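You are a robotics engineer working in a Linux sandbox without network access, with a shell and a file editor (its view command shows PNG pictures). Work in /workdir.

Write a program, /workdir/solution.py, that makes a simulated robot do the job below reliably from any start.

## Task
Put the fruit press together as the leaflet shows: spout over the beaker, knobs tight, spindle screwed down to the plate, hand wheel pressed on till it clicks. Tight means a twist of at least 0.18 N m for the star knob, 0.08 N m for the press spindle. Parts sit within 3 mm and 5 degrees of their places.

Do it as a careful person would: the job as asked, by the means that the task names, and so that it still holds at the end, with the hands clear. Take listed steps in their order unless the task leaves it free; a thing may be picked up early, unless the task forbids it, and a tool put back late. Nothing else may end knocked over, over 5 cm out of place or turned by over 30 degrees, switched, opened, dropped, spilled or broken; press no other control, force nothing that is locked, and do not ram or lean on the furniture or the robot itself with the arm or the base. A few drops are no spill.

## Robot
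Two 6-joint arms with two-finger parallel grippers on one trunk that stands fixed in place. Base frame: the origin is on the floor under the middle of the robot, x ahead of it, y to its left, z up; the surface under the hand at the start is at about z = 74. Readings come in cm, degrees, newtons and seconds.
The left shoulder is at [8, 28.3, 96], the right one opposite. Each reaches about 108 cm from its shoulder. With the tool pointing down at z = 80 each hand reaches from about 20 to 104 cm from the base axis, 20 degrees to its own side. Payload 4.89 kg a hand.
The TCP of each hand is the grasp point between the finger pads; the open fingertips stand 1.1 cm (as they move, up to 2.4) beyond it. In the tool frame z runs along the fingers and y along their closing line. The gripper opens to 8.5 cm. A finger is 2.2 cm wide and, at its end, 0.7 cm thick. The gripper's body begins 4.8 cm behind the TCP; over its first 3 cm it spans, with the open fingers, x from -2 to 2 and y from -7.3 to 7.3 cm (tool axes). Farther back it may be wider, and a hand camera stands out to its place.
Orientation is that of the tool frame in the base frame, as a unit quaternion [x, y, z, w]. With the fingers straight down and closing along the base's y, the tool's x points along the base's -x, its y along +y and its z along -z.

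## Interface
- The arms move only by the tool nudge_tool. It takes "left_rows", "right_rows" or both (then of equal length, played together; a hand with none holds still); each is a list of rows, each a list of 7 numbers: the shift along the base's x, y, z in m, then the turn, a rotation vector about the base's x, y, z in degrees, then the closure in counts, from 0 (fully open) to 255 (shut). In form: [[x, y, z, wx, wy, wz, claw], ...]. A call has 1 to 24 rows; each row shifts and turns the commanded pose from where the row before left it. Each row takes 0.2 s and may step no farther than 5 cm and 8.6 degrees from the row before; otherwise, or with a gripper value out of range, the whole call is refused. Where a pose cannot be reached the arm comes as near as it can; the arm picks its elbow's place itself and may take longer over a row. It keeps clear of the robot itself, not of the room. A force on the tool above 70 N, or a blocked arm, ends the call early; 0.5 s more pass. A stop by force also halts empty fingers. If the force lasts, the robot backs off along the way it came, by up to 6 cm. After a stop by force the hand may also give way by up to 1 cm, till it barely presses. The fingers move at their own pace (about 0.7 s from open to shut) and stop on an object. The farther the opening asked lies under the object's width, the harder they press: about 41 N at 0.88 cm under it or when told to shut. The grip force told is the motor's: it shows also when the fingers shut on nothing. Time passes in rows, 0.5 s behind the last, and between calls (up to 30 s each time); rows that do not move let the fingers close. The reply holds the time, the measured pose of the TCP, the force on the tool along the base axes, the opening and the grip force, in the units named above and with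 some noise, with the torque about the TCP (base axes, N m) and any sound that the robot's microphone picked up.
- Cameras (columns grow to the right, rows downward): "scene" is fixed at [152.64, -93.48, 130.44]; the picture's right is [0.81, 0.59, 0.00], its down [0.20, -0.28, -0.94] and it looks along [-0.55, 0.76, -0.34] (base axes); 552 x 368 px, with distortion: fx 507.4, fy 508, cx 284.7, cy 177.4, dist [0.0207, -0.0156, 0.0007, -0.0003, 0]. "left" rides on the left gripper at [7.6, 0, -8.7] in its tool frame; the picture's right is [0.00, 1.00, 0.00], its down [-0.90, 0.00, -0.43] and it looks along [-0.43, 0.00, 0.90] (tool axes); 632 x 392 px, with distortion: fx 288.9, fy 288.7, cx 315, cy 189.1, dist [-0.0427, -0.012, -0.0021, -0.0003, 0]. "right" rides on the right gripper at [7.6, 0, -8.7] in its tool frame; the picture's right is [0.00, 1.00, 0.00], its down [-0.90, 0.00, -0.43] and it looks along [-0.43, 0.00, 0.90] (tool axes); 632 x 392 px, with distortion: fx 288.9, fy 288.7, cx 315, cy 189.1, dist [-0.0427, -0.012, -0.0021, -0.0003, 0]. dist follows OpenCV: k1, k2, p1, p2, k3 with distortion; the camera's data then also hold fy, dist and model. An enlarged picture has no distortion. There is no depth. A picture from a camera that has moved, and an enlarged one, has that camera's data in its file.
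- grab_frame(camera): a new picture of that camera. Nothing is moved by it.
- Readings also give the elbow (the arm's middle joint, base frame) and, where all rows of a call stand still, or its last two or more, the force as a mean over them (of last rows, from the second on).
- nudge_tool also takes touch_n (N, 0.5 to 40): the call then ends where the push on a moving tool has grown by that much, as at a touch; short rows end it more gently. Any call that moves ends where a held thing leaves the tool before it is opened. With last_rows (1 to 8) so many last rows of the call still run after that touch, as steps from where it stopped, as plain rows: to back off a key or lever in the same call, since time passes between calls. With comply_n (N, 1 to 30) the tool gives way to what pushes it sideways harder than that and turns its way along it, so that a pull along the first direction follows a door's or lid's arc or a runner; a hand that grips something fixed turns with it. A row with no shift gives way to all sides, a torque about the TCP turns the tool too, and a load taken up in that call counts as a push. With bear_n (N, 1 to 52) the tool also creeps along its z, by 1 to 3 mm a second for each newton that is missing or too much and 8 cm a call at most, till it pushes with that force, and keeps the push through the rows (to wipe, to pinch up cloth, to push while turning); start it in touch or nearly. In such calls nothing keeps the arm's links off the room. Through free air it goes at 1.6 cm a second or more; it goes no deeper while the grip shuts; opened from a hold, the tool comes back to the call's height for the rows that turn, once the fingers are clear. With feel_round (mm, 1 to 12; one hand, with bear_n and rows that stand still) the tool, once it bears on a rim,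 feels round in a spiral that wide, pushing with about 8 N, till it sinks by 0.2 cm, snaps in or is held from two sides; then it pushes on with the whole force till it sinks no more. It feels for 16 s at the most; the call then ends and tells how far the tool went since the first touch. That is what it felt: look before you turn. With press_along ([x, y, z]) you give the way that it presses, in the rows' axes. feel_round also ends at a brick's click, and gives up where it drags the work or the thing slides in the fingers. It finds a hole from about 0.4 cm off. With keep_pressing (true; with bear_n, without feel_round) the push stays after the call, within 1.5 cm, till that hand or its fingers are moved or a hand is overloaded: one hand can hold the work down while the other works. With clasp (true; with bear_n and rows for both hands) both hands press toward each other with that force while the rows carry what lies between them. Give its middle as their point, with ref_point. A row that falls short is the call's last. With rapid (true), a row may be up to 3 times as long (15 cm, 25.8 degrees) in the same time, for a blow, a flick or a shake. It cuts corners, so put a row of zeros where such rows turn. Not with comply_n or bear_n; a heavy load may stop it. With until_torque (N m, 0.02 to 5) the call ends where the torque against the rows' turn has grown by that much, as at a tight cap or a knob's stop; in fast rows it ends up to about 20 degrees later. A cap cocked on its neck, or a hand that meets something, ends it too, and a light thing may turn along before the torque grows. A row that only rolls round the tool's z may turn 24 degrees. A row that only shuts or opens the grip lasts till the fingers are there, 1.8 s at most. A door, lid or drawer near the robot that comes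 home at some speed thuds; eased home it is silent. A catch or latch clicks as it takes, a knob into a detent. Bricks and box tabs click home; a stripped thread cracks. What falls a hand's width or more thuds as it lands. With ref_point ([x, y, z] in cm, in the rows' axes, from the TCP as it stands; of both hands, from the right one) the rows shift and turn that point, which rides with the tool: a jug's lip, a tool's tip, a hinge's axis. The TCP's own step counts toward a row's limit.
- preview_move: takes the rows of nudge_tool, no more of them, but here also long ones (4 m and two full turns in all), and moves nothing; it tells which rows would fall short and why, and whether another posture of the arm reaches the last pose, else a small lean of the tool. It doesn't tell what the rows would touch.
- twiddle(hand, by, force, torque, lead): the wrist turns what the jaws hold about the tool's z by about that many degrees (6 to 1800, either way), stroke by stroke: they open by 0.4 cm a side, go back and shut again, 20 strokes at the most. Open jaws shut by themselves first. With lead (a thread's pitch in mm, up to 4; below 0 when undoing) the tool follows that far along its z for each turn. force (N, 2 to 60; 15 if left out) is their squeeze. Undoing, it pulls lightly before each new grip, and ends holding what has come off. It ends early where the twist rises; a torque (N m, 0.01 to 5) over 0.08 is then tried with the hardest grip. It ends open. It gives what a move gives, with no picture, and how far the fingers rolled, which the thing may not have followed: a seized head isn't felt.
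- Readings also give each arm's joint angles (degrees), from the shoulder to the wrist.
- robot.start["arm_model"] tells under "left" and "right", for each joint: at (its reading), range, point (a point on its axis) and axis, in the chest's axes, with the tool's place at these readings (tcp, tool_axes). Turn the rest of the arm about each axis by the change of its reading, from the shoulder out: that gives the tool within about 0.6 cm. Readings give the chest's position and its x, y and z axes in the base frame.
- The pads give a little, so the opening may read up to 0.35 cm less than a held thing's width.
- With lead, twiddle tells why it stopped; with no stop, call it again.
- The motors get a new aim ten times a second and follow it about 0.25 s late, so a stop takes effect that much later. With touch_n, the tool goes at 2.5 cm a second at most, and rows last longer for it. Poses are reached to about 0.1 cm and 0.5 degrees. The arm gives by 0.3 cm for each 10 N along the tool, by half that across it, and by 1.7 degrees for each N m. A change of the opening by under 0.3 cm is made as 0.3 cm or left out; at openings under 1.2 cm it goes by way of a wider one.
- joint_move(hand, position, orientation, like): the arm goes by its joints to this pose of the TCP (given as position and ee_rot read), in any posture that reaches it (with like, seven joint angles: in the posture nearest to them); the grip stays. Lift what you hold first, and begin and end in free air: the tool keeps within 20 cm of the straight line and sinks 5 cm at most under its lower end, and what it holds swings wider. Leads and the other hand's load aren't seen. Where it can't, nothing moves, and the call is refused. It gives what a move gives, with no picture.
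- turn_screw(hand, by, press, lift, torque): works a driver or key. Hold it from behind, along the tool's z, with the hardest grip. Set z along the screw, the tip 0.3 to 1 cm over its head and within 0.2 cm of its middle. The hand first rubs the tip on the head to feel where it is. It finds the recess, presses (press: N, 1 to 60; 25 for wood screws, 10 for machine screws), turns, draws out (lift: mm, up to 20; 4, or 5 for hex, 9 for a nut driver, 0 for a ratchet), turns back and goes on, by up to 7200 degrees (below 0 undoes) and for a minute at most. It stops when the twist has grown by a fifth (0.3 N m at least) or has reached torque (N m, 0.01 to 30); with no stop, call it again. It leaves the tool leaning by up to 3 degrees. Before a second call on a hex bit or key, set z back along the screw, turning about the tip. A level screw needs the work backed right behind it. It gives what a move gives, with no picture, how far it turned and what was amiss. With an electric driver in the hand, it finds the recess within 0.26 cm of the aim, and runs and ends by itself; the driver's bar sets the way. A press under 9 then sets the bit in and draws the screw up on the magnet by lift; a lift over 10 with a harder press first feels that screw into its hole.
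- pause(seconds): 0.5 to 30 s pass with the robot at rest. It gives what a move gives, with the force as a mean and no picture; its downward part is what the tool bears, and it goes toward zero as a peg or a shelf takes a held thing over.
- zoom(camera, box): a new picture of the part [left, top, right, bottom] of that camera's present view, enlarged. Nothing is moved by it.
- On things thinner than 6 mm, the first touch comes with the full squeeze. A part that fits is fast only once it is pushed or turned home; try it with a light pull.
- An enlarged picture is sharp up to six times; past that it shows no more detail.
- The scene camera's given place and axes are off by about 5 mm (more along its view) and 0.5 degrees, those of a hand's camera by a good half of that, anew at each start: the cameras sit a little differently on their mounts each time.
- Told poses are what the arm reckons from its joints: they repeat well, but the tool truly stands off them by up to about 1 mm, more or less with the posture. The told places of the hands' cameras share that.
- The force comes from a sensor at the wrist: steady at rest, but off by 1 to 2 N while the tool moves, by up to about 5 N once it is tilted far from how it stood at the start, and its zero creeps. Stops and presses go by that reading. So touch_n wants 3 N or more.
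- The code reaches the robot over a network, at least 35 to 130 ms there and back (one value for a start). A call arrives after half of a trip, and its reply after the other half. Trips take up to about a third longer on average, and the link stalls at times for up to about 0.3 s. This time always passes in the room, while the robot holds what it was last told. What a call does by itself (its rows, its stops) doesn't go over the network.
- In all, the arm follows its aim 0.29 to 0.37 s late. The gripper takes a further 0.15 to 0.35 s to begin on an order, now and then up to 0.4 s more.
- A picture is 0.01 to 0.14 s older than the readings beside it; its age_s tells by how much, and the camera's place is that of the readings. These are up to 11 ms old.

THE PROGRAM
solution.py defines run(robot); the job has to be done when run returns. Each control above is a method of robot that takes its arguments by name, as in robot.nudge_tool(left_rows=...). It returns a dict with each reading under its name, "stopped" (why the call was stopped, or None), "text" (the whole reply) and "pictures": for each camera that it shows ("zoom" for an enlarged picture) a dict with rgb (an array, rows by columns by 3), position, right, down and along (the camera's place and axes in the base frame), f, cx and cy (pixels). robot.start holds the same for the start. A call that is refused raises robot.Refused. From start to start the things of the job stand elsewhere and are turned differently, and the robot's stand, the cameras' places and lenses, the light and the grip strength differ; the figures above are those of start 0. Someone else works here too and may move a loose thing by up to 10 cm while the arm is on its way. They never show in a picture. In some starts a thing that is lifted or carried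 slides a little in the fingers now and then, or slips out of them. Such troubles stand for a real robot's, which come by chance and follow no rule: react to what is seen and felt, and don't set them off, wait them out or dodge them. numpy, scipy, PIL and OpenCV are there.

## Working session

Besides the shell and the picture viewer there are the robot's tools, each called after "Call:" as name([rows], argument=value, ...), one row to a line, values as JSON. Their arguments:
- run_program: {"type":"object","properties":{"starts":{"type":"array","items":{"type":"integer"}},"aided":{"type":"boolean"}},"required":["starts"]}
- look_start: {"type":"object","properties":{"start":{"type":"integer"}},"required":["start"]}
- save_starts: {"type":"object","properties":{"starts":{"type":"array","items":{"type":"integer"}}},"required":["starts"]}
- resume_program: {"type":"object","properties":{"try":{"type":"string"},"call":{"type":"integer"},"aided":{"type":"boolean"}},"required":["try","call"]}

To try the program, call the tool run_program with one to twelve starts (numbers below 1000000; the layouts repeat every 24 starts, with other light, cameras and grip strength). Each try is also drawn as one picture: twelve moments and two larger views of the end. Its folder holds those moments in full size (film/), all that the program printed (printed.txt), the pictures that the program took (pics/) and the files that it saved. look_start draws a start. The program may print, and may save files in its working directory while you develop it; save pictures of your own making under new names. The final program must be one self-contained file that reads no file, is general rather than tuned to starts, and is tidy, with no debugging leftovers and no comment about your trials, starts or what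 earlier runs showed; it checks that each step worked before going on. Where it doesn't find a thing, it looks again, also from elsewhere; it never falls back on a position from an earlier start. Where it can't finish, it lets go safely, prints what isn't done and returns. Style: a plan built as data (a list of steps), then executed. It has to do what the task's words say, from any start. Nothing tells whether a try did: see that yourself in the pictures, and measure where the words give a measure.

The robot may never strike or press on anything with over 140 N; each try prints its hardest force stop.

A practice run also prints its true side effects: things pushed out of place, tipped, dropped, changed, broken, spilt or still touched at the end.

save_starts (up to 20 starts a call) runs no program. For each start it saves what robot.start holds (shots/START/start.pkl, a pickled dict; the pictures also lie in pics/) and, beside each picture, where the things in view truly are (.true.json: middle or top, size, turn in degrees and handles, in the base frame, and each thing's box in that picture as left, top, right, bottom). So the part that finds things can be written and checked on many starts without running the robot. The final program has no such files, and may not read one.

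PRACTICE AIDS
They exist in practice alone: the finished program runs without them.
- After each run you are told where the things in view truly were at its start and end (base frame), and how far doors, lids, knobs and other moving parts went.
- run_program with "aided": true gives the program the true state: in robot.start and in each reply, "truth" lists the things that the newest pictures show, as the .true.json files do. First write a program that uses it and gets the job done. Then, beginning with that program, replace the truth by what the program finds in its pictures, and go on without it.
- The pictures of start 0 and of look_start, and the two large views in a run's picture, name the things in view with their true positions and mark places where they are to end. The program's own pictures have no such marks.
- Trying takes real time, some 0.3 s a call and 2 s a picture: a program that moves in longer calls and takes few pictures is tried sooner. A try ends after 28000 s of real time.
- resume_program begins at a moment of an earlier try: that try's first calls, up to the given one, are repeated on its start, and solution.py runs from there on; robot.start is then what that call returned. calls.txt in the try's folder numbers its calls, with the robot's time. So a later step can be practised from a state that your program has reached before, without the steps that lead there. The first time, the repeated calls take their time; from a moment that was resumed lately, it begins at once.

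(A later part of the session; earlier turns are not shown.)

```bash
cd /workdir && cat src/40_arm.py src/45_hand.py src/50_grips.py src/55_winder.py
```

```text
# ---------------------------------------------------------------- the arms' build

SHOULDER = np.array([6.0, 42.0, 96.0])
UPPER_ARM, FOREARM, WRIST_ASIDE, WRIST_LINK, TOOL_LENGTH = 42.5, 39.2, 13.4, 10.0, 24.2
JOINT_LOW, JOINT_HIGH = np.array([(-60, 100), (-60, 105), (14, 155), (-60, 265), (10, 170), (-170, 170)], float).T
DOWN = np.diag([-1.0, 1.0, -1.0, 1.0])
CAMERA = shift(7.6, 0, -8.7) @ turn(Y, -25.55) @ turn(Z, 90)


def mirrored(poses, side):
    """The poses as the left arm has them, for side 1 (left) or -1 (right), and back."""
    mirror = np.diag([1.0, side, 1.0, 1.0])
    return mirror @ poses @ mirror


def joints_for(poses, side):
    """The joint angles for a stack of tool poses; NaN where the arm falls short."""
    poses = mirrored(poses, side)
    x, y, z = (poses[:, :3, 3] - TOOL_LENGTH * poses[:, :3, 2] - SHOULDER).T
    out = np.sqrt(np.maximum(x * x + y * y - WRIST_ASIDE ** 2, 1))
    heading = np.arctan2(y, x) + np.arctan2(WRIST_ASIDE, out)
    wrist = Rotation.from_rotvec(-heading[:, None] * Z).as_matrix() @ (poses @ DOWN)[:, :3, :3]
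    nod, roll = np.arctan2(wrist[:, 0, 2], wrist[:, 2, 2]), np.arctan2(wrist[:, 1, 0], wrist[:, 1, 1])
    sway = np.arccos(np.clip(wrist[:, 1, 2], -1, 1))
    out, z = out - WRIST_LINK * np.cos(nod), z + WRIST_LINK * np.sin(nod)
    elbow = np.arccos(np.clip((out ** 2 + z ** 2 - UPPER_ARM ** 2 - FOREARM ** 2) / (2 * UPPER_ARM * FOREARM), -1, 1))
    lift = np.arctan2(out, z) - np.arctan2(FOREARM * np.sin(elbow), UPPER_ARM + FOREARM * np.cos(elbow))
    joints = np.degrees(np.stack([-heading, lift, elbow, lift + elbow - nod, sway, roll], 1))
    joints[((joints < JOINT_LOW) | (joints > JOINT_HIGH)).any(1)] = np.nan
    return joints


def arm_at(joints, side):
    """For a stack of joint angles: the tool poses, and the centres and radii of balls that cover the links."""
    swivel, lift, elbow, bend, sway, roll = np.radians(joints).T

    def link(length, angle):
        return length * np.stack([np.sin(angle), 0 * angle, np.cos(angle)], 1)

    nod = lift + elbow - bend
    heading = Rotation.from_rotvec(-swivel[:, None] * Z).as_matrix()
    hand = Rotation.from_euler("YXZ", np.stack([nod, sway - np.pi / 2, roll], 1)).as_matrix() @ DOWN[:3, :3]
    crook = link(UPPER_ARM, lift)
    cuff = crook + link(FOREARM, lift + elbow)
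    aside = -WRIST_ASIDE * Y
    wrist = cuff + aside + link(WRIST_LINK, nod + np.pi / 2)
    stretches = [(crook / 2 + aside, crook + aside, 6.3, 6), (crook + 1.3 * aside, crook, 7.2, 4), (crook, cuff, 4.4, 14),
                 (cuff + 3 * Y, cuff + 1.1 * aside, 4.8, 6), (1.3 * (cuff + aside) - 0.3 * wrist, wrist, 4.8, 5),
                 (wrist - 2.5 * hand[:, :, 2], wrist + 9 * hand[:, :, 2], 4.6, 4)]
    centres = np.concatenate([np.linspace(a, b, count, axis=1) for a, b, _, count in stretches], 1)
    radii = np.concatenate([np.full(count, radius) for _, _, radius, count in stretches])
    poses = np.tile(np.eye(4), (len(joints), 1, 1))
    poses[:, :3, :3] = heading @ hand
    poses[:, :3, 3] = SHOULDER + np.einsum("nij,nj->ni", heading, wrist + TOOL_LENGTH * hand[:, :, 2])
    return mirrored(poses, side), (SHOULDER + centres @ heading.transpose(0, 2, 1)) * [1, side, 1], radii


def hand_balls(gap):
    """Balls that cover a hand, in the tool frame: x, y, z, radius and the room each would like round it."""
    face, tip = gap / 2, fingertip(gap)
    finger = [(x, face + y, tip - z, 0.12, 0.4) for x in (-1, 0, 1) for y in (0.1, 0.6) for z in (0.1, 0.8, 1.7, 2.7, 3.7)]
    finger += [(x, face + 1.1, tip - z, 0.45, 0.4) for x in (-0.6, 0.6) for z in (1.3, 2.3, 3.3)]
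    finger += [(x, face + y, tip - z, 1.1, 0.6) for x in (-1, 1) for y, z in ((1.4, 4.7), (2.8, 5.2))]
    finger += [(0, y, -6.8, 2.3, 1) for y in (0.9, 3.1, 5.2)]
    body = [(0, 0, z, 4.4, 1.5) for z in (-10.5, -13)] + [(4.5, 0, -13, 3, 1.5), (8.3, 0, -10.2, 3.5, 1.5)]
    return np.concatenate([finger, np.multiply(finger, [1, -1, 1, 1, 1]), body])


def gripper(gap):
    """A hand as it hides things in pictures, in the tool frame."""
    finger = Shape([Box((-1.2, 1.2), (0, 0.7), (-3.8, 0.05)), Box((-1.2, 1.2), (0.5, 1.6), (-5, -0.6)),
                    Box((-2, 2), (0.1, 4.5), (-9, -4.1))])
    pose = shift(0, gap / 2, fingertip(gap))
    return Shape([Box((-2, 2), (-4, 4), (-8, -6.5)), Tube(4.2, -28, -7.5), Box((4, 11), (-2.6, 2.6), (-14, -9.6))],
                 members=[(finger, pose), (finger, turn(Z, 180) @ pose)])


def carried(poses, points):
    """Where points of the tool frame lie for each of a stack of tool poses."""
    return points @ poses[:, :3, :3].transpose(0, 2, 1) + poses[:, None, :3, 3]

# ---------------------------------------------------------------- moving a hand

WIDE_OPEN = 8.5
ROW_SHIFT, ROW_TURN, ROW_ROLL, ROWS_A_CALL = 4.0, 8.0, 23.5, 24
NO_LOAD = np.zeros((0, 5))


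class Trouble(Exception):
    """Something did not go as it should. It uses up so many of a step's attempts."""

    attempts = 1


class Missing(Trouble):
    """A thorough search was in vain."""

    attempts = 3


class NoWay(Trouble):
    """A hand cannot get somewhere; it has not moved."""


class Moved(Trouble):
    def __init__(self, name):
        super().__init__(f"the {name} is not where it was seen")
        self.name = name


def clearance(points, obstacles):
    """How far each point is from the nearest of the (shape, pose) obstacles, up to 12 cm."""
    distance = np.full(len(points), 12.0)
    for shape, pose in obstacles:
        local = apply(inv(pose), points)
        near = np.flatnonzero(np.einsum("ij,ij->i", local, local) < (shape.extent + 12) ** 2)
        distance[near] = np.minimum(distance[near], shape.distance(local[near]))
    return distance


def room(joints, side, balls, obstacles, extra=0.0):
    """For each set of joint angles, the least share of the room that a ball would like; below 0 it touches."""
    poses, links, radii = arm_at(joints, side)
    points = np.concatenate([carried(poses, balls[:, :3]), links], 1)
    free = clearance(points.reshape(-1, 3), obstacles).reshape(points.shape[:2]) - np.r_[balls[:, 3], radii]
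    return np.min(free / (np.r_[balls[:, 4], np.full(len(radii), 2.5)] + extra), axis=1, initial=1)


def raised(pose, side, height):
    """Joint angles that have the tool this high over a pose, drawn in as far as the reach needs."""
    inward = unit((SHOULDER * [1, side, 1] - place_of(pose)) * [1, 1, 0])
    rise = max(0.0, height - pose[2, 3]) * Z
    joints = joints_for(np.array([shift(*(rise + pull * inward)) @ pose for pull in np.arange(30)]), side)
    return joints[np.argmax(np.isfinite(joints[:, 0]))]


def stages(nodes, side):
    """Joint angles, half a row apart, on the way through the nodes."""
    way = [nodes[0][None]]
    for start, end in zip(nodes, nodes[1:]):
        poses = arm_at(np.linspace(start, end, 9), side)[0]
        moves = [difference(a, b) for a, b in zip(poses, poses[1:])]
        rows = int(np.ceil(8 * max(max(norm(d) / ROW_SHIFT, norm(w) / ROW_TURN) for d, w in moves) - 1e-3))
        way.append(np.linspace(start, end, 2 * rows + 1)[1:])
    return np.concatenate(way)


class Hand:
    """One arm with its gripper and camera, and what it read last."""

    def __init__(self, robot, name, side):
        self.robot, self.name, self.side = robot, name, side
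        self.clicked = False
        self.read(robot.start)
        self.asked = self.gap
        self.mount, self.load = np.eye(4), NO_LOAD
        self.parked, self.way_out = False, None
        self.lens = View(robot.grab_frame(camera=name)["pictures"][name])

    def read(self, reply):
        """Takes over a reply's readings and tells why it stopped, if it did."""
        self.pose = shift(*reply[self.name + "_position"])
        self.pose[:3, :3] = Rotation.from_quat(reply[self.name + "_ee_rot"]).as_matrix()
        self.joints = np.delete(reply[self.name + "_joint angles"], 2)
        self.gap = reply[self.name + "_finger_gap"]
        self.force = np.array(reply.get(self.name + "_mean force", reply[self.name + "_wrist_force"]))
        self.torque = np.array(reply[self.name + "_ft_torque"])
        self.clicked |= any(sound in str(reply.get("heard")) for sound in ("snap", "click"))
        return reply["stopped"]

    def rows(self, moves):
        claw = float(np.clip((WIDE_OPEN - self.asked) * 30, 0, 255))
        return {self.name + "_rows": [[*map(float, np.r_[np.divide(d, 100), w]), claw] for d, w in moves]}

    def play(self, moves, **options):
        """Plays (shift, turn) rows and tells why they stopped, if they did."""
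        for first in range(0, len(moves), ROWS_A_CALL):
            stopped = self.read(self.robot.nudge_tool(**self.rows(moves[first:first + ROWS_A_CALL]), **options))
            if stopped:
                return stopped
        return None

    def rest(self, rows=2, **options):
        return self.play([(0 * Z, 0 * Z)] * rows, **options)

    def open_to(self, gap):
        self.asked = min(gap, WIDE_OPEN)
        return self.rest(1)

    def straight(self, goal, pace=1.0, **options):
        """Moves on a straight line, by pace cm a row."""
        way, rotation = difference(self.pose, goal)
        count = max(1, int(np.ceil(max(norm(way) / pace, norm(rotation) / 4))))
        return self.play([(way / count, rotation / count)] * count, **options)

    def follow(self, poses, **options):
        """Moves by the steps from each pose to the next."""
        return self.play([difference(a, b) for a, b in zip(poses, poses[1:])], **options)

    def reach_in(self, goal):
        """Moves the open fingers round a thing, stopping at a touch."""
        self.way_out = self.pose
        if self.straight(goal, touch_n=4) and norm(place_of(goal) - place_of(self.pose)) > 0.3:
            raise Trouble(f"the {self.name} hand met something")

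    def holds(self, width):
        return abs(self.gap - width) < min(0.5, 0.6 * width)

    def routes(self, goal, obstacles):
        """Ways to the goal that touch nothing, as tool poses a row apart, the best first."""
        balls = np.concatenate([hand_balls(max(self.gap, self.asked)), self.load])
        start, end = self.joints, joints_for(goal[None], self.side)[0]
        drawn_in = raised(shift(50, 30 * self.side, 0) @ DOWN, self.side, TABLE + 46)
        choices = [[start, end]] if norm(place_of(goal) - place_of(self.pose)) < 12 else []
        for height in TABLE + np.array([15, 21, 27, 33, 41, 50]):
            up, over = raised(self.pose, self.side, height), raised(goal, self.side, height)
            choices += [[start, up, over, end]] + [[start, up, drawn_in, over, end]] * (height in TABLE + np.array([21, 33]))
        found = []
        for nodes in choices:
            if np.isfinite(end).all():
                joints = stages([node for node in nodes if np.isfinite(node).all()], self.side)
                share = room(joints, self.side, balls, obstacles, extra=2.5)
                if share.min() > min(0, share[0] - 0.03, share[-1] - 0.03):
                    found.append((len(joints) + 40 * ((1 - share) ** 2).sum(), joints))
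        return [arm_at(joints[::2], self.side)[0] for _, joints in sorted(found, key=lambda route: route[0])]

    def travel(self, goal, obstacles):
        """Goes to the goal through free air and comes to rest there."""
        for poses in self.routes(goal, obstacles):
            poses = [self.pose, *poses[1:-1], goal]
            sparse = poses[:-1:len(poses) // (ROWS_A_CALL - 1) + 1] + [goal]
            preview = self.robot.preview_move(**self.rows([difference(a, b) for a, b in zip(sparse, sparse[1:])]))
            if "every row is in reach" not in preview["text"]:
                continue
            self.parked, self.way_out = False, None
            stopped = self.follow([*poses, goal])
            way, rotation = difference(self.pose, goal)
            if stopped or norm(way) > 1 or norm(rotation) > 3:
                raise Trouble(f"the {self.name} hand did not arrive ({stopped or 'it fell short'})")
            return
        raise NoWay(f"the {self.name} hand has no free way")

    def solid(self):
        """The arm and hand as an obstacle."""
        _, links, radii = arm_at(self.joints[None], self.side)
        arm = Balls(apply(inv(self.pose), links[0]), radii)
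        return Shape([arm], members=[(gripper(self.gap), np.eye(4))]), self.pose

    def picture(self, points=None, radius=0.0):
        """A view of all that the camera sees, or an enlarged one of balls round the points."""
        box = np.r_[0, 0, self.lens.size]
        if points is not None:
            self.lens.pose = self.pose @ CAMERA
            box = self.lens.frame(points, radius)
        reply = self.robot.zoom(camera=self.name, box=[int(edge) for edge in box])
        return View(reply["pictures"]["zoom"], self.mount, [(gripper(self.gap), self.pose)])

# ---------------------------------------------------------------- choosing a grip

PLAY = 1.4
STAND_OFF = 5.0
LIFT = 4.0
PITCHES = np.r_[-150:151:15, -38, 38]


@dataclass
class Grip:
    """The tool's pose in a part's frame, the width that it holds and how unsure that hold is."""

    pose: np.ndarray
    width: float
    cost: float = 0.0


def grips_of(kind):
    for site in kind.sites:
        balls = np.concatenate([hand_balls(site.width + PLAY / 2), hand_balls(site.width + PLAY)])
        for pitch, depth in itertools.product(PITCHES[np.abs(PITCHES) <= site.steepest], site.depths):
            pose = site.pose @ turn(Y, pitch) @ DOWN @ shift(0, 0, depth - fingertip(site.width))
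            if (kind.shape.distance(apply(pose, balls[:, :3])) > balls[:, 3]).all():
                yield Grip(pose, site.width, site.cost + 5 * (site.depths[0] - depth))


def pushes(height):
    """Ways to set shut fingertips on the middle of a top at a height: plumb, or leaning on the edge of one."""
    for lean in 0, 8, -8, 16, -16, 24, -24:
        yield Grip(shift(0, 0, height) @ turn(X, lean) @ shift(0, 0.5 * np.sign(lean), fingertip(0)) @ DOWN, 0.0, abs(lean) / 4)


def squared(kind, pose):
    """The same pose of a round part, turned about its axis till its y is level."""
    if kind.period >= 180 or tilt_of(pose) < 1:
        return pose
    return pose @ turn(Z, np.degrees(np.arctan2(pose[2, 1], pose[2, 0])))


def backed(poses, distance=STAND_OFF):
    return poses @ shift(0, 0, -distance)


def lean_cost(poses):
    lean = np.degrees(np.arccos(np.clip(-poses[:, 2, 2], -1, 1)))
    return np.where(lean < 100, (lean / 30) ** 2 + lean / 30, np.inf)


@dataclass
class Station:
    """Where a part is taken or put: the poses that it may have there, how far it rises from there, and what is in the way."""

    poses: np.ndarray
    rise: float
    obstacles: list
    shunned: list = ()
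    watched: bool = False

    def stages(self, grip):
        tools, wide = self.poses @ grip.pose, grip.width + PLAY
        return [(tools, wide), (tools, grip.width), (backed(tools, 2), wide), (backed(tools), wide),
                (shift(0, 0, self.rise) @ tools, grip.width)]

    def reach_costs(self, grip, side):
        """How awkward each pose is for the arm with this grip; infinite if it is out of reach."""
        tools = self.poses @ grip.pose
        cost = lean_cost(tools) + 1.5 * self.watched * (1 - np.abs(tools[:, 1, 1]))
        for shunned_side, tool in self.shunned:
            apart = norm(tools[:, :3, :3] - tool[:3, :3], axis=(1, 2)) + norm(tools[:, :3, 3] - place_of(tool), axis=1) / 4
            cost += 8 * (side == shunned_side) * np.exp(-(apart / 0.6) ** 2)
        joints = joints_for(np.concatenate([stage for stage, _ in self.stages(grip)]), side).reshape(-1, len(tools), 6)
        cramped = np.exp(-np.minimum(joints - JOINT_LOW, JOINT_HIGH - joints) / 12).sum((0, 2))
        return cost + np.nan_to_num(cramped, nan=np.inf)

    def costs(self, grip, side, least_room=0.02):
        """The same with the want of room added; infinite if the hand would touch something."""
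        cost = self.reach_costs(grip, side)
        for stage, gap in self.stages(grip):
            left = np.isfinite(cost)
            if left.any():
                share = room(joints_for(stage[left], side), side, hand_balls(gap), self.obstacles)
                cost[left] += np.where(share > least_room, 5 * (1 - share) ** 2 + 30 * np.exp(-np.abs(share) / 0.08), np.inf)
        return cost


@dataclass
class Transfer:
    """A way to bring a part to a station: the hand's side, the grip, and the part's pose that the grip refers to."""

    cost: float = np.inf
    side: int = 0
    grip: Grip = None
    pose: np.ndarray = None


def best_transfer(kind, source, target, limit=100.0):
    """The easiest transfer from one station to another; its cost is infinite if there is none under the limit."""
    options = []
    for grip, side in itertools.product(grips_of(kind) if limit > 0 else (), (1, -1)):
        own = grip.cost + max(0.0, -side * source.poses[0, 1, 3]) / 3
        options.append((own + source.reach_costs(grip, side).min() + target.reach_costs(grip, side).min(), own, grip, side))
    best = Transfer()
    for least, own, grip, side in sorted(options, key=lambda option: option[0]):
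        if least < limit:
            taking = own + source.costs(grip, side)
            if taking.min() < limit:
                cost = taking.min() + target.costs(grip, side).min()
                if cost < limit:
                    limit, best = cost, Transfer(cost, side, grip, source.poses[taking.argmin()])
    return best


def longest_stroke(kind, station):
    """The side and grip that turn a standing round part farthest at a time, the yaw to begin at, and how far they turn."""
    strokes, step = [], 360 // len(station.poses)
    for grip, side in itertools.product(grips_of(kind), (1, -1)):
        lean = 180 - tilt_of(grip.pose)
        if lean < 35 and grip.cost < 2:
            costs = station.costs(grip, side, least_room=0.2)
            for first in np.flatnonzero(np.isfinite(costs)):
                onward = np.r_[np.roll(costs[::-1], first + 1), np.inf]
                count = np.argmax(np.isinf(onward))
                sweep = (count - 1) * step
                merit = sweep - 4 * lean - 10 * (onward[:count].mean() + grip.cost)
                strokes.append((merit, side, grip, first * step, sweep))
    if not strokes:
        raise Trouble(f"no hand reaches the {kind.name}")
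    return max(strokes, key=lambda stroke: stroke[0])[1:]


# ---------------------------------------------------------------- turning a part on its thread

class Winder:
    """A hand round a standing part. Its angle counts clockwise, from 0 to the sweep of a stroke."""

    def __init__(self, hand, grip, axis, sweep, pitch, lowest):
        self.hand, self.grip, self.axis, self.sweep, self.pitch, self.lowest = hand, grip, axis, sweep, pitch, lowest
        self.angle = self.turned = self.idle_twist = 0.0
        self.idle_force = hand.force

    def arc(self, angle, drift=np.zeros(3)):
        """The tool's poses, a row apart, on the way to an angle while the axis drifts."""
        pace = ROW_ROLL if tilt_of(self.grip.pose) > 179 else ROW_TURN
        return [shift(*(share * drift)) @ self.axis @ turn(Z, -self.angle - share * (angle - self.angle)) @ self.grip.pose
                for share in np.linspace(0, 1, int(abs(angle - self.angle) / pace) + 2)]

    def twist(self):
        """The torque, in N m, with which the part resists a clockwise turn."""
        lever = (place_of(self.hand.pose) - place_of(self.axis)) / 100
        return self.hand.torque[2] + np.cross(lever, self.hand.force)[2] - self.idle_twist

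    def grip_at(self, angle, gap):
        """Lets go, swings round the part to an angle and shuts the fingers to a gap."""
        self.hand.open_to(self.grip.width + PLAY / 2)
        self.hand.follow([self.hand.pose, *self.arc(angle)])
        self.angle, self.idle_force = angle, self.hand.force
        self.idle_twist += self.twist()
        self.hand.open_to(gap)
        if not self.hand.holds(self.grip.width):
            raise Trouble("the fingers missed the part to turn")

    def turn_to(self, angle, **options):
        """Turns the part along its thread, giving way to what pushes sideways, and tells why it stopped, if it did."""
        sink = min(self.pitch * (angle - self.angle) / 360, self.axis[2, 3] - self.lowest)
        drift = np.r_[np.clip(0.01 * (self.hand.force - self.idle_force)[:2], -0.1, 0.1), -sink]
        poses = self.arc(angle, drift)
        stopped = self.hand.follow(poses, **options)
        if stopped:
            angle = self.angle - difference(poses[0], self.hand.pose)[1][2]
        self.turned += angle - self.angle
        self.angle, self.axis = angle, shift(*drift) @ self.axis
        return stopped

    def run_down(self):
        """One quick stroke with a light grip. Tells whether the part began to resist."""
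        self.grip_at(0, self.grip.width - 0.35)
        self.hand.play([(-0.1 * Z, 0 * Z)])
        return any(self.turn_to(angle, until_torque=0.1) for angle in np.linspace(0, self.sweep, self.sweep // 120 + 2)[1:])

    def tighten(self, torque):
        """Turns by small steps with the hardest grip for as long as the part resists. Tells whether it took the torque."""
        self.grip_at(0, 0)
        twists = []
        while self.angle < self.sweep and (len(twists) < 10 or np.mean(twists[-10:]) > torque / 4):
            self.turn_to(self.angle + 3)
            twists.append(self.twist())
            if sum(twists[-10:]) > 10 * torque:
                return True
        return False

    def undo(self):
        """Turns the part back by a turn more than it went on."""
        while self.turned > -360:
            self.grip_at(self.sweep, 0)
            if self.turn_to(0):
                return
```

```bash
cd /workdir && cat src/60_bench.py
```

```text
# ---------------------------------------------------------------- keeping track of the table

LOOKOUT = shift(*place_of(CAMERA)) @ turn(Y, -15)
BOARDS = {"wide board": 35, "narrow board": 50}  # How far outward of each the arms have room low down.
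PARTS = ("pan", "basket", "plate", "beam", "wheel", "spindle", "first knob", "second knob", "beaker")
ON_THE_TABLE = (0.5, 0.5, 0.03, 0.02, 0.02, 3)
NEAR_BY = (0.4, 0.4, 0.05, 0.5, 0.5, 3)
CAMERA_DOUBT = (0.2,) * 6

# Rounds of looks over the table, as the left camera's x, y, lean and roll; the right camera mirrors them.
SURVEYS = [[(68, 2, 8, 90), (68, 44, -8, -90)], [(45, 8, 8, 90), (75, 35, 0, -90)]]


def gazing(point, distance, bearing, slant, roll):
    """The tool pose whose camera looks at a point from a distance."""
    return shift(*point) @ turn(Z, bearing) @ turn(Y, slant) @ turn(Z, roll) @ shift(0, 0, distance) @ DOWN @ inv(LOOKOUT)


def overhead(side, x, y, lean, roll):
    return mirrored(shift(x, y, TABLE + 58) @ turn(X, lean) @ turn(Z, roll) @ DOWN @ shift(*-place_of(CAMERA)), side)


def middle_of(shape, pose):
    return apply(pose, shape.corners).mean(0)


class Bench:
    """The hands, and what their cameras have shown: the places of things, and the parts' poses on the foot."""

    def __init__(self, robot):
        self.hands = {1: Hand(robot, "left", 1), -1: Hand(robot, "right", -1)}
        self.places, self.fitted = {}, {}
        self.calibrated = False

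    def shape_of(self, name, but=()):
        shape = KINDS[name].shape
        if name != "foot":
            return shape
        return Shape(shape.solids, shape.walls, [(KINDS[part].shape, pose) for part, pose in self.fitted.items() if part not in but])

    def things(self, but=()):
        return [(self.shape_of(name, but), pose) for name, pose in self.places.items() if name not in but]

    def obstacles(self, but=()):
        """The things, the table, and whatever may stand low on either side of the work."""
        lanes = {side: 54 for side in self.hands}
        for board in self.places.keys() & BOARDS:
            y = self.places[board][1, 3]
            lanes[np.sign(y)] = abs(y) + BOARDS[board]
        furniture = [Box((-99, 199), (side * lane, side * 199), (0, TABLE + 30)) for side, lane in lanes.items()]
        return [(Shape([Box((-99, 199), (-199, 199), (0, TABLE)), *furniture]), np.eye(4)), *self.things(but)]

    def ground(self, point, radius):
        """The lowest and the highest ground, table or board, within a radius of a point."""
        boards = [(SHAPES[board], self.places[board]) for board in self.places.keys() & BOARDS]
        probes = np.concatenate([ring(r, TABLE + BOARD / 2, 16, point) for r in (radius / 2, radius)])
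        on_board = clearance(probes, boards) < 0
        return TABLE + BOARD * on_board.all(), TABLE + BOARD * on_board.any()

    def travel(self, hand, goal):
        hand.travel(goal, [*self.obstacles(), self.hands[-hand.side].solid()])

    def go_to_best(self, hand, poses, costs):
        """Goes to the cheapest pose that has a free way to it and tells which that is."""
        for index in np.argsort(costs)[:8]:
            if np.isfinite(costs[index]):
                try:
                    self.travel(hand, poses[index])
                    return index
                except NoWay:
                    continue
        raise NoWay(f"the {hand.name} hand cannot get where it is needed")

    def view_costs(self, hand, poses, name, point):
        """How awkward it is to look at a thing from each pose, and the joint angles there."""
        joints = joints_for(poses, hand.side)
        costs, reached = np.full(len(poses), np.inf), np.isfinite(joints[:, 0])
        if reached.any():
            obstacles = [*self.obstacles(), self.hands[-hand.side].solid()]
            share = room(joints[reached], hand.side, hand_balls(WIDE_OPEN), obstacles, extra=2.5)
            costs[reached] = np.where(share > 0.3, 30 * (1 - share), np.inf)
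        eyes = carried(poses, place_of(CAMERA)[None])[:, 0]
        for aside in ring(2.5, 0, 4):
            costs += 20 * Shape(members=self.things([name])).blocks(np.tile(point + aside, (len(eyes), 1)), eyes)
        return costs, np.nan_to_num(joints)

    def park(self, hand):
        """Brings a hand to its own side, where it is out of the way and sees the press."""
        if not hand.parked:
            foot = place_of(self.places["foot"])
            poses = np.array([gazing(foot + 12 * Z, distance, hand.side * bearing, 56, roll)
                              for distance in (54, 60) for bearing in range(90, 140, 10) for roll in (150, 180, 210)])
            costs, _ = self.view_costs(hand, poses, "foot", foot + 5 * Z)
            hand.asked = WIDE_OPEN
            self.go_to_best(hand, poses, costs + np.arange(len(poses)) / 10)
            hand.parked = True

    def look_round(self, hand, name, point, radius, distance, count):
        """Enlarged views of a ball round the point, from directions and with rolls that differ."""
        self.park(self.hands[-hand.side])
        hand.asked = WIDE_OPEN
        angles = itertools.product(range(0, 360, 30), (12, 25, 38), range(0, 360, 45))
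        poses = np.array([gazing(point, distance, *each) for each in angles])
        costs, joints = self.view_costs(hand, poses, name, point)
        ways = unit(carried(poses, place_of(CAMERA)[None])[:, 0] - point)
        views = []
        for _ in range(count):
            index = self.go_to_best(hand, poses, costs + np.abs(joints - hand.joints).max(1) / 8)
            views.append(hand.picture(point, radius))
            costs += 60 * np.exp(-(norm(ways - ways[index], axis=1) / 0.55) ** 2)
            costs += 20 * (count - 2) * np.exp(-((joints[:, 5] - joints[index, 5]) / 80) ** 2)
        return views

    def survey(self, stations):
        """Views of the whole table from above, each with the hand that took it."""
        views = []
        for hand in sorted(self.hands.values(), key=lambda hand: hand.side * hand.pose[1, 3]):
            hand.asked = WIDE_OPEN
            if "leaflet" not in self.places and hand.pose[2, 3] < TABLE + 44:
                hand.straight(shift(0, 0, TABLE + 44 - hand.pose[2, 3]) @ hand.pose, ROW_SHIFT)
            if hand.side * hand.pose[1, 3] < 30:
                self.travel(hand, overhead(hand.side, *stations[-1]))
        for hand, station in itertools.product(self.hands.values(), stations):
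            with suppress(NoWay):
                self.travel(hand, overhead(hand.side, *station))
            views += [(hand, hand.picture(np.array([x, 23 * hand.side, TABLE]), 24)) for x in (47, 90)]
        return views

    def locate(self, name, views):
        """Finds one of the large things in views from afar."""
        kind, screens = KINDS[name], self.things([name, *PARTS])
        spots = Chart(views, (70, 0), 52, screens).spots(name, 3)
        if kind.shape.walls:
            sighting = Sighting(views, self.shape_of(name), place_of(spots[0][0]), screens)
            fits = [sighting.standing(kind, spot) for spot, _ in spots]
            spots = [(pose, np.sqrt(by_edges * by_colour)) for (pose, by_edges), (_, by_colour) in zip(fits, spots)]
        pose, score = max(spots, key=likeliness)
        if score > 0.25:
            self.places[name] = shift(*place_of(pose)[:2], TABLE) @ turn(Z, yaw_of(pose))

    def calibrate_cameras(self):
        for hand in self.hands.values():
            foot = self.places["foot"]
            views = self.look_round(hand, "foot", apply(foot, np.array([0, -2, 4])), 14, 34, 5)
            mount, pose, score = calibrate(views, self.shape_of("foot"), foot)
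            if score < 0.4:
                del self.places["foot"]
                raise Trouble("the foot is not where it was seen")
            hand.mount, self.places["foot"] = mount, pose
        self.calibrated = True

    def taken(self, point):
        """Whether a place on the table is that of a part already found."""
        return any(norm((middle_of(shape, pose) - point)[:2]) < 2 or shape.distance(apply(inv(pose), point + 1.5 * Z[None]))[0] < 0.3
                   for shape, pose in self.things(["leaflet", "foot", *BOARDS]))

    def likely_spots(self, chart, kind, floors=(0,)):
        """Where a part may rest on the table or, above that, on the press; the likeliest first."""
        spots = [spot for marks in MARKS if marks.endswith(kind.name) for floor in floors for spot in chart.spots(marks, 6, floor)]
        return [pose for pose, score in sorted(spots, key=likeliness, reverse=True)
                if score > 0.1 and not self.taken(place_of(pose)) and (pose[2, 3] == TABLE or self.near_press(place_of(pose)))]

    def near_press(self, point):
        return norm((point - place_of(self.places["foot"]))[:2]) < 13

    def inspect(self, name, point):
        """Looks closely for a part near a point and tells whether it is there."""
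        kind = KINDS[name]
        hand = self.hands[1 if point[1] > 0 else -1]
        try:
            views = self.look_round(hand, name, np.r_[point[:2], max(point[2] - 4, TABLE + 2)], max(8.0, kind.shape.extent + 1), 28, 2)
        except NoWay:
            return False
        spots = self.likely_spots(Chart(views, point, 14), kind, range(17 if self.near_press(point) else 1))
        for spot in [spot for spot in spots if norm((place_of(spot) - point)[:2]) < 9][:3]:
            spot[2, 3] = max(spot[2, 3], self.ground(place_of(spot), kind.shape.extent + 1)[0])
            pose, score = Sighting(views, kind.shape, place_of(spot), self.things(BOARDS)).resting(kind, spot)
            if score > 0.5:
                self.places[name] = pose
                return True
        return False

    def still_there(self, name, views, within):
        """Whether the views show a thing where it was last seen."""
        known = self.places[name]
        pose, score = fit(views, self.shape_of(name), known, NEAR_BY, 0.5, self.things([name]))
        way, rotation = difference(known, pose)
        return score > 0.3 and norm(way) < within and norm(rotation) < 12 * within

    def take_stock(self, needed):
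        """Looks over the table for all that is missing or has moved, till the needed things are found."""
        for stations in SURVEYS:
            taken_by = self.survey(stations)
            views = [view for _, view in taken_by]
            for name in ("foot", *BOARDS, *PARTS):
                if name in self.places and not self.still_there(name, views, 0.5):
                    del self.places[name]
            for name in [name for name in ("leaflet", "foot") if name not in self.places]:
                self.locate(name, views)
            if "foot" not in self.places:
                continue
            if not self.calibrated:
                self.calibrate_cameras()
                for hand, view in taken_by:
                    view.pose = view.told @ hand.mount
            for name in ["leaflet", *(name for name in BOARDS if name not in self.places)]:
                self.locate(name, views)
            chart = Chart(views, (70, 0), 52, self.things(["foot", *BOARDS, *PARTS]))
            for name in PARTS:
                if name not in self.places and name not in self.fitted:
                    any(self.inspect(name, place_of(spot)) for spot in self.likely_spots(chart, KINDS[name])[:3])
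            if all(name in self.places for name in needed):
                return
        raise Missing(f"found no {', '.join(name for name in ('foot', *needed) if name not in self.places)}")

    def register(self, views, name, guess):
        """Sees anew where the foot stands, and sets each view of a part at the press right by the foot and the beam."""
        parts = [(SHAPES[part] if part == "beam" else Shape(KINDS[part].shape.solids), pose)
                 for part, pose in self.fitted.items() if part != name]
        press = Shape(SHAPES["foot"].solids, SHAPES["foot"].walls, parts)
        screens = [(KINDS[name].shape, guess), *self.things(["foot", name])]
        foot, score = fit(views, press, self.places["foot"], ON_THE_TABLE, 0.7, screens)
        if score < 0.35:
            raise Moved("foot")
        self.places["foot"] = foot = shift(*place_of(foot)[:2], TABLE) @ turn(Z, yaw_of(foot))
        for view in views:
            view.pose = foot @ inv(fit([view], press, foot, CAMERA_DOUBT, 0.5, screens)[0]) @ view.pose
        return Sighting(views, KINDS[name].shape, place_of(guess), self.things([name]))

    def watch(self, hand, name, guess):
        """What both cameras show of a part at the press, from where they are."""
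        points = np.r_[apply(guess, KINDS[name].shape.corners), apply(self.places["foot"], SHAPES["foot"].corners)]
        hand.rest(1)
        views = [hand.picture(points, 1.5), self.hands[-hand.side].picture(points, 1.5)]
        views[1].screens.append(hand.solid())
        return self.register(views, name, guess)

    def free_spots(self, name):
        """Points on flat ground round the foot where a part has room to be put down, the roomiest first."""
        radius = norm(KINDS[name].shape.corners[:, :2], axis=1).max()
        foot, spots = place_of(self.places["foot"]), []
        for x, y in itertools.product(foot[0] + np.arange(-24, 25, 2), foot[1] + np.arange(-34, 35, 2)):
            low, high = self.ground((x, y), min(radius, 4.5) + 1.5)
            over = np.concatenate([ring(r, TABLE + 1.5, 24, (x, y)) for r in np.arange(0, radius + 2.5, 0.7)])
            if low == high and clearance(over, self.things([name])).min() > 0.3:
                free = clearance(over[:1], self.things([name, *BOARDS]))[0]
                spots.append((min(free - radius, 6), np.array([x, y, low])))
        return [point for _, point in sorted(spots, key=lambda spot: -spot[0])]
```

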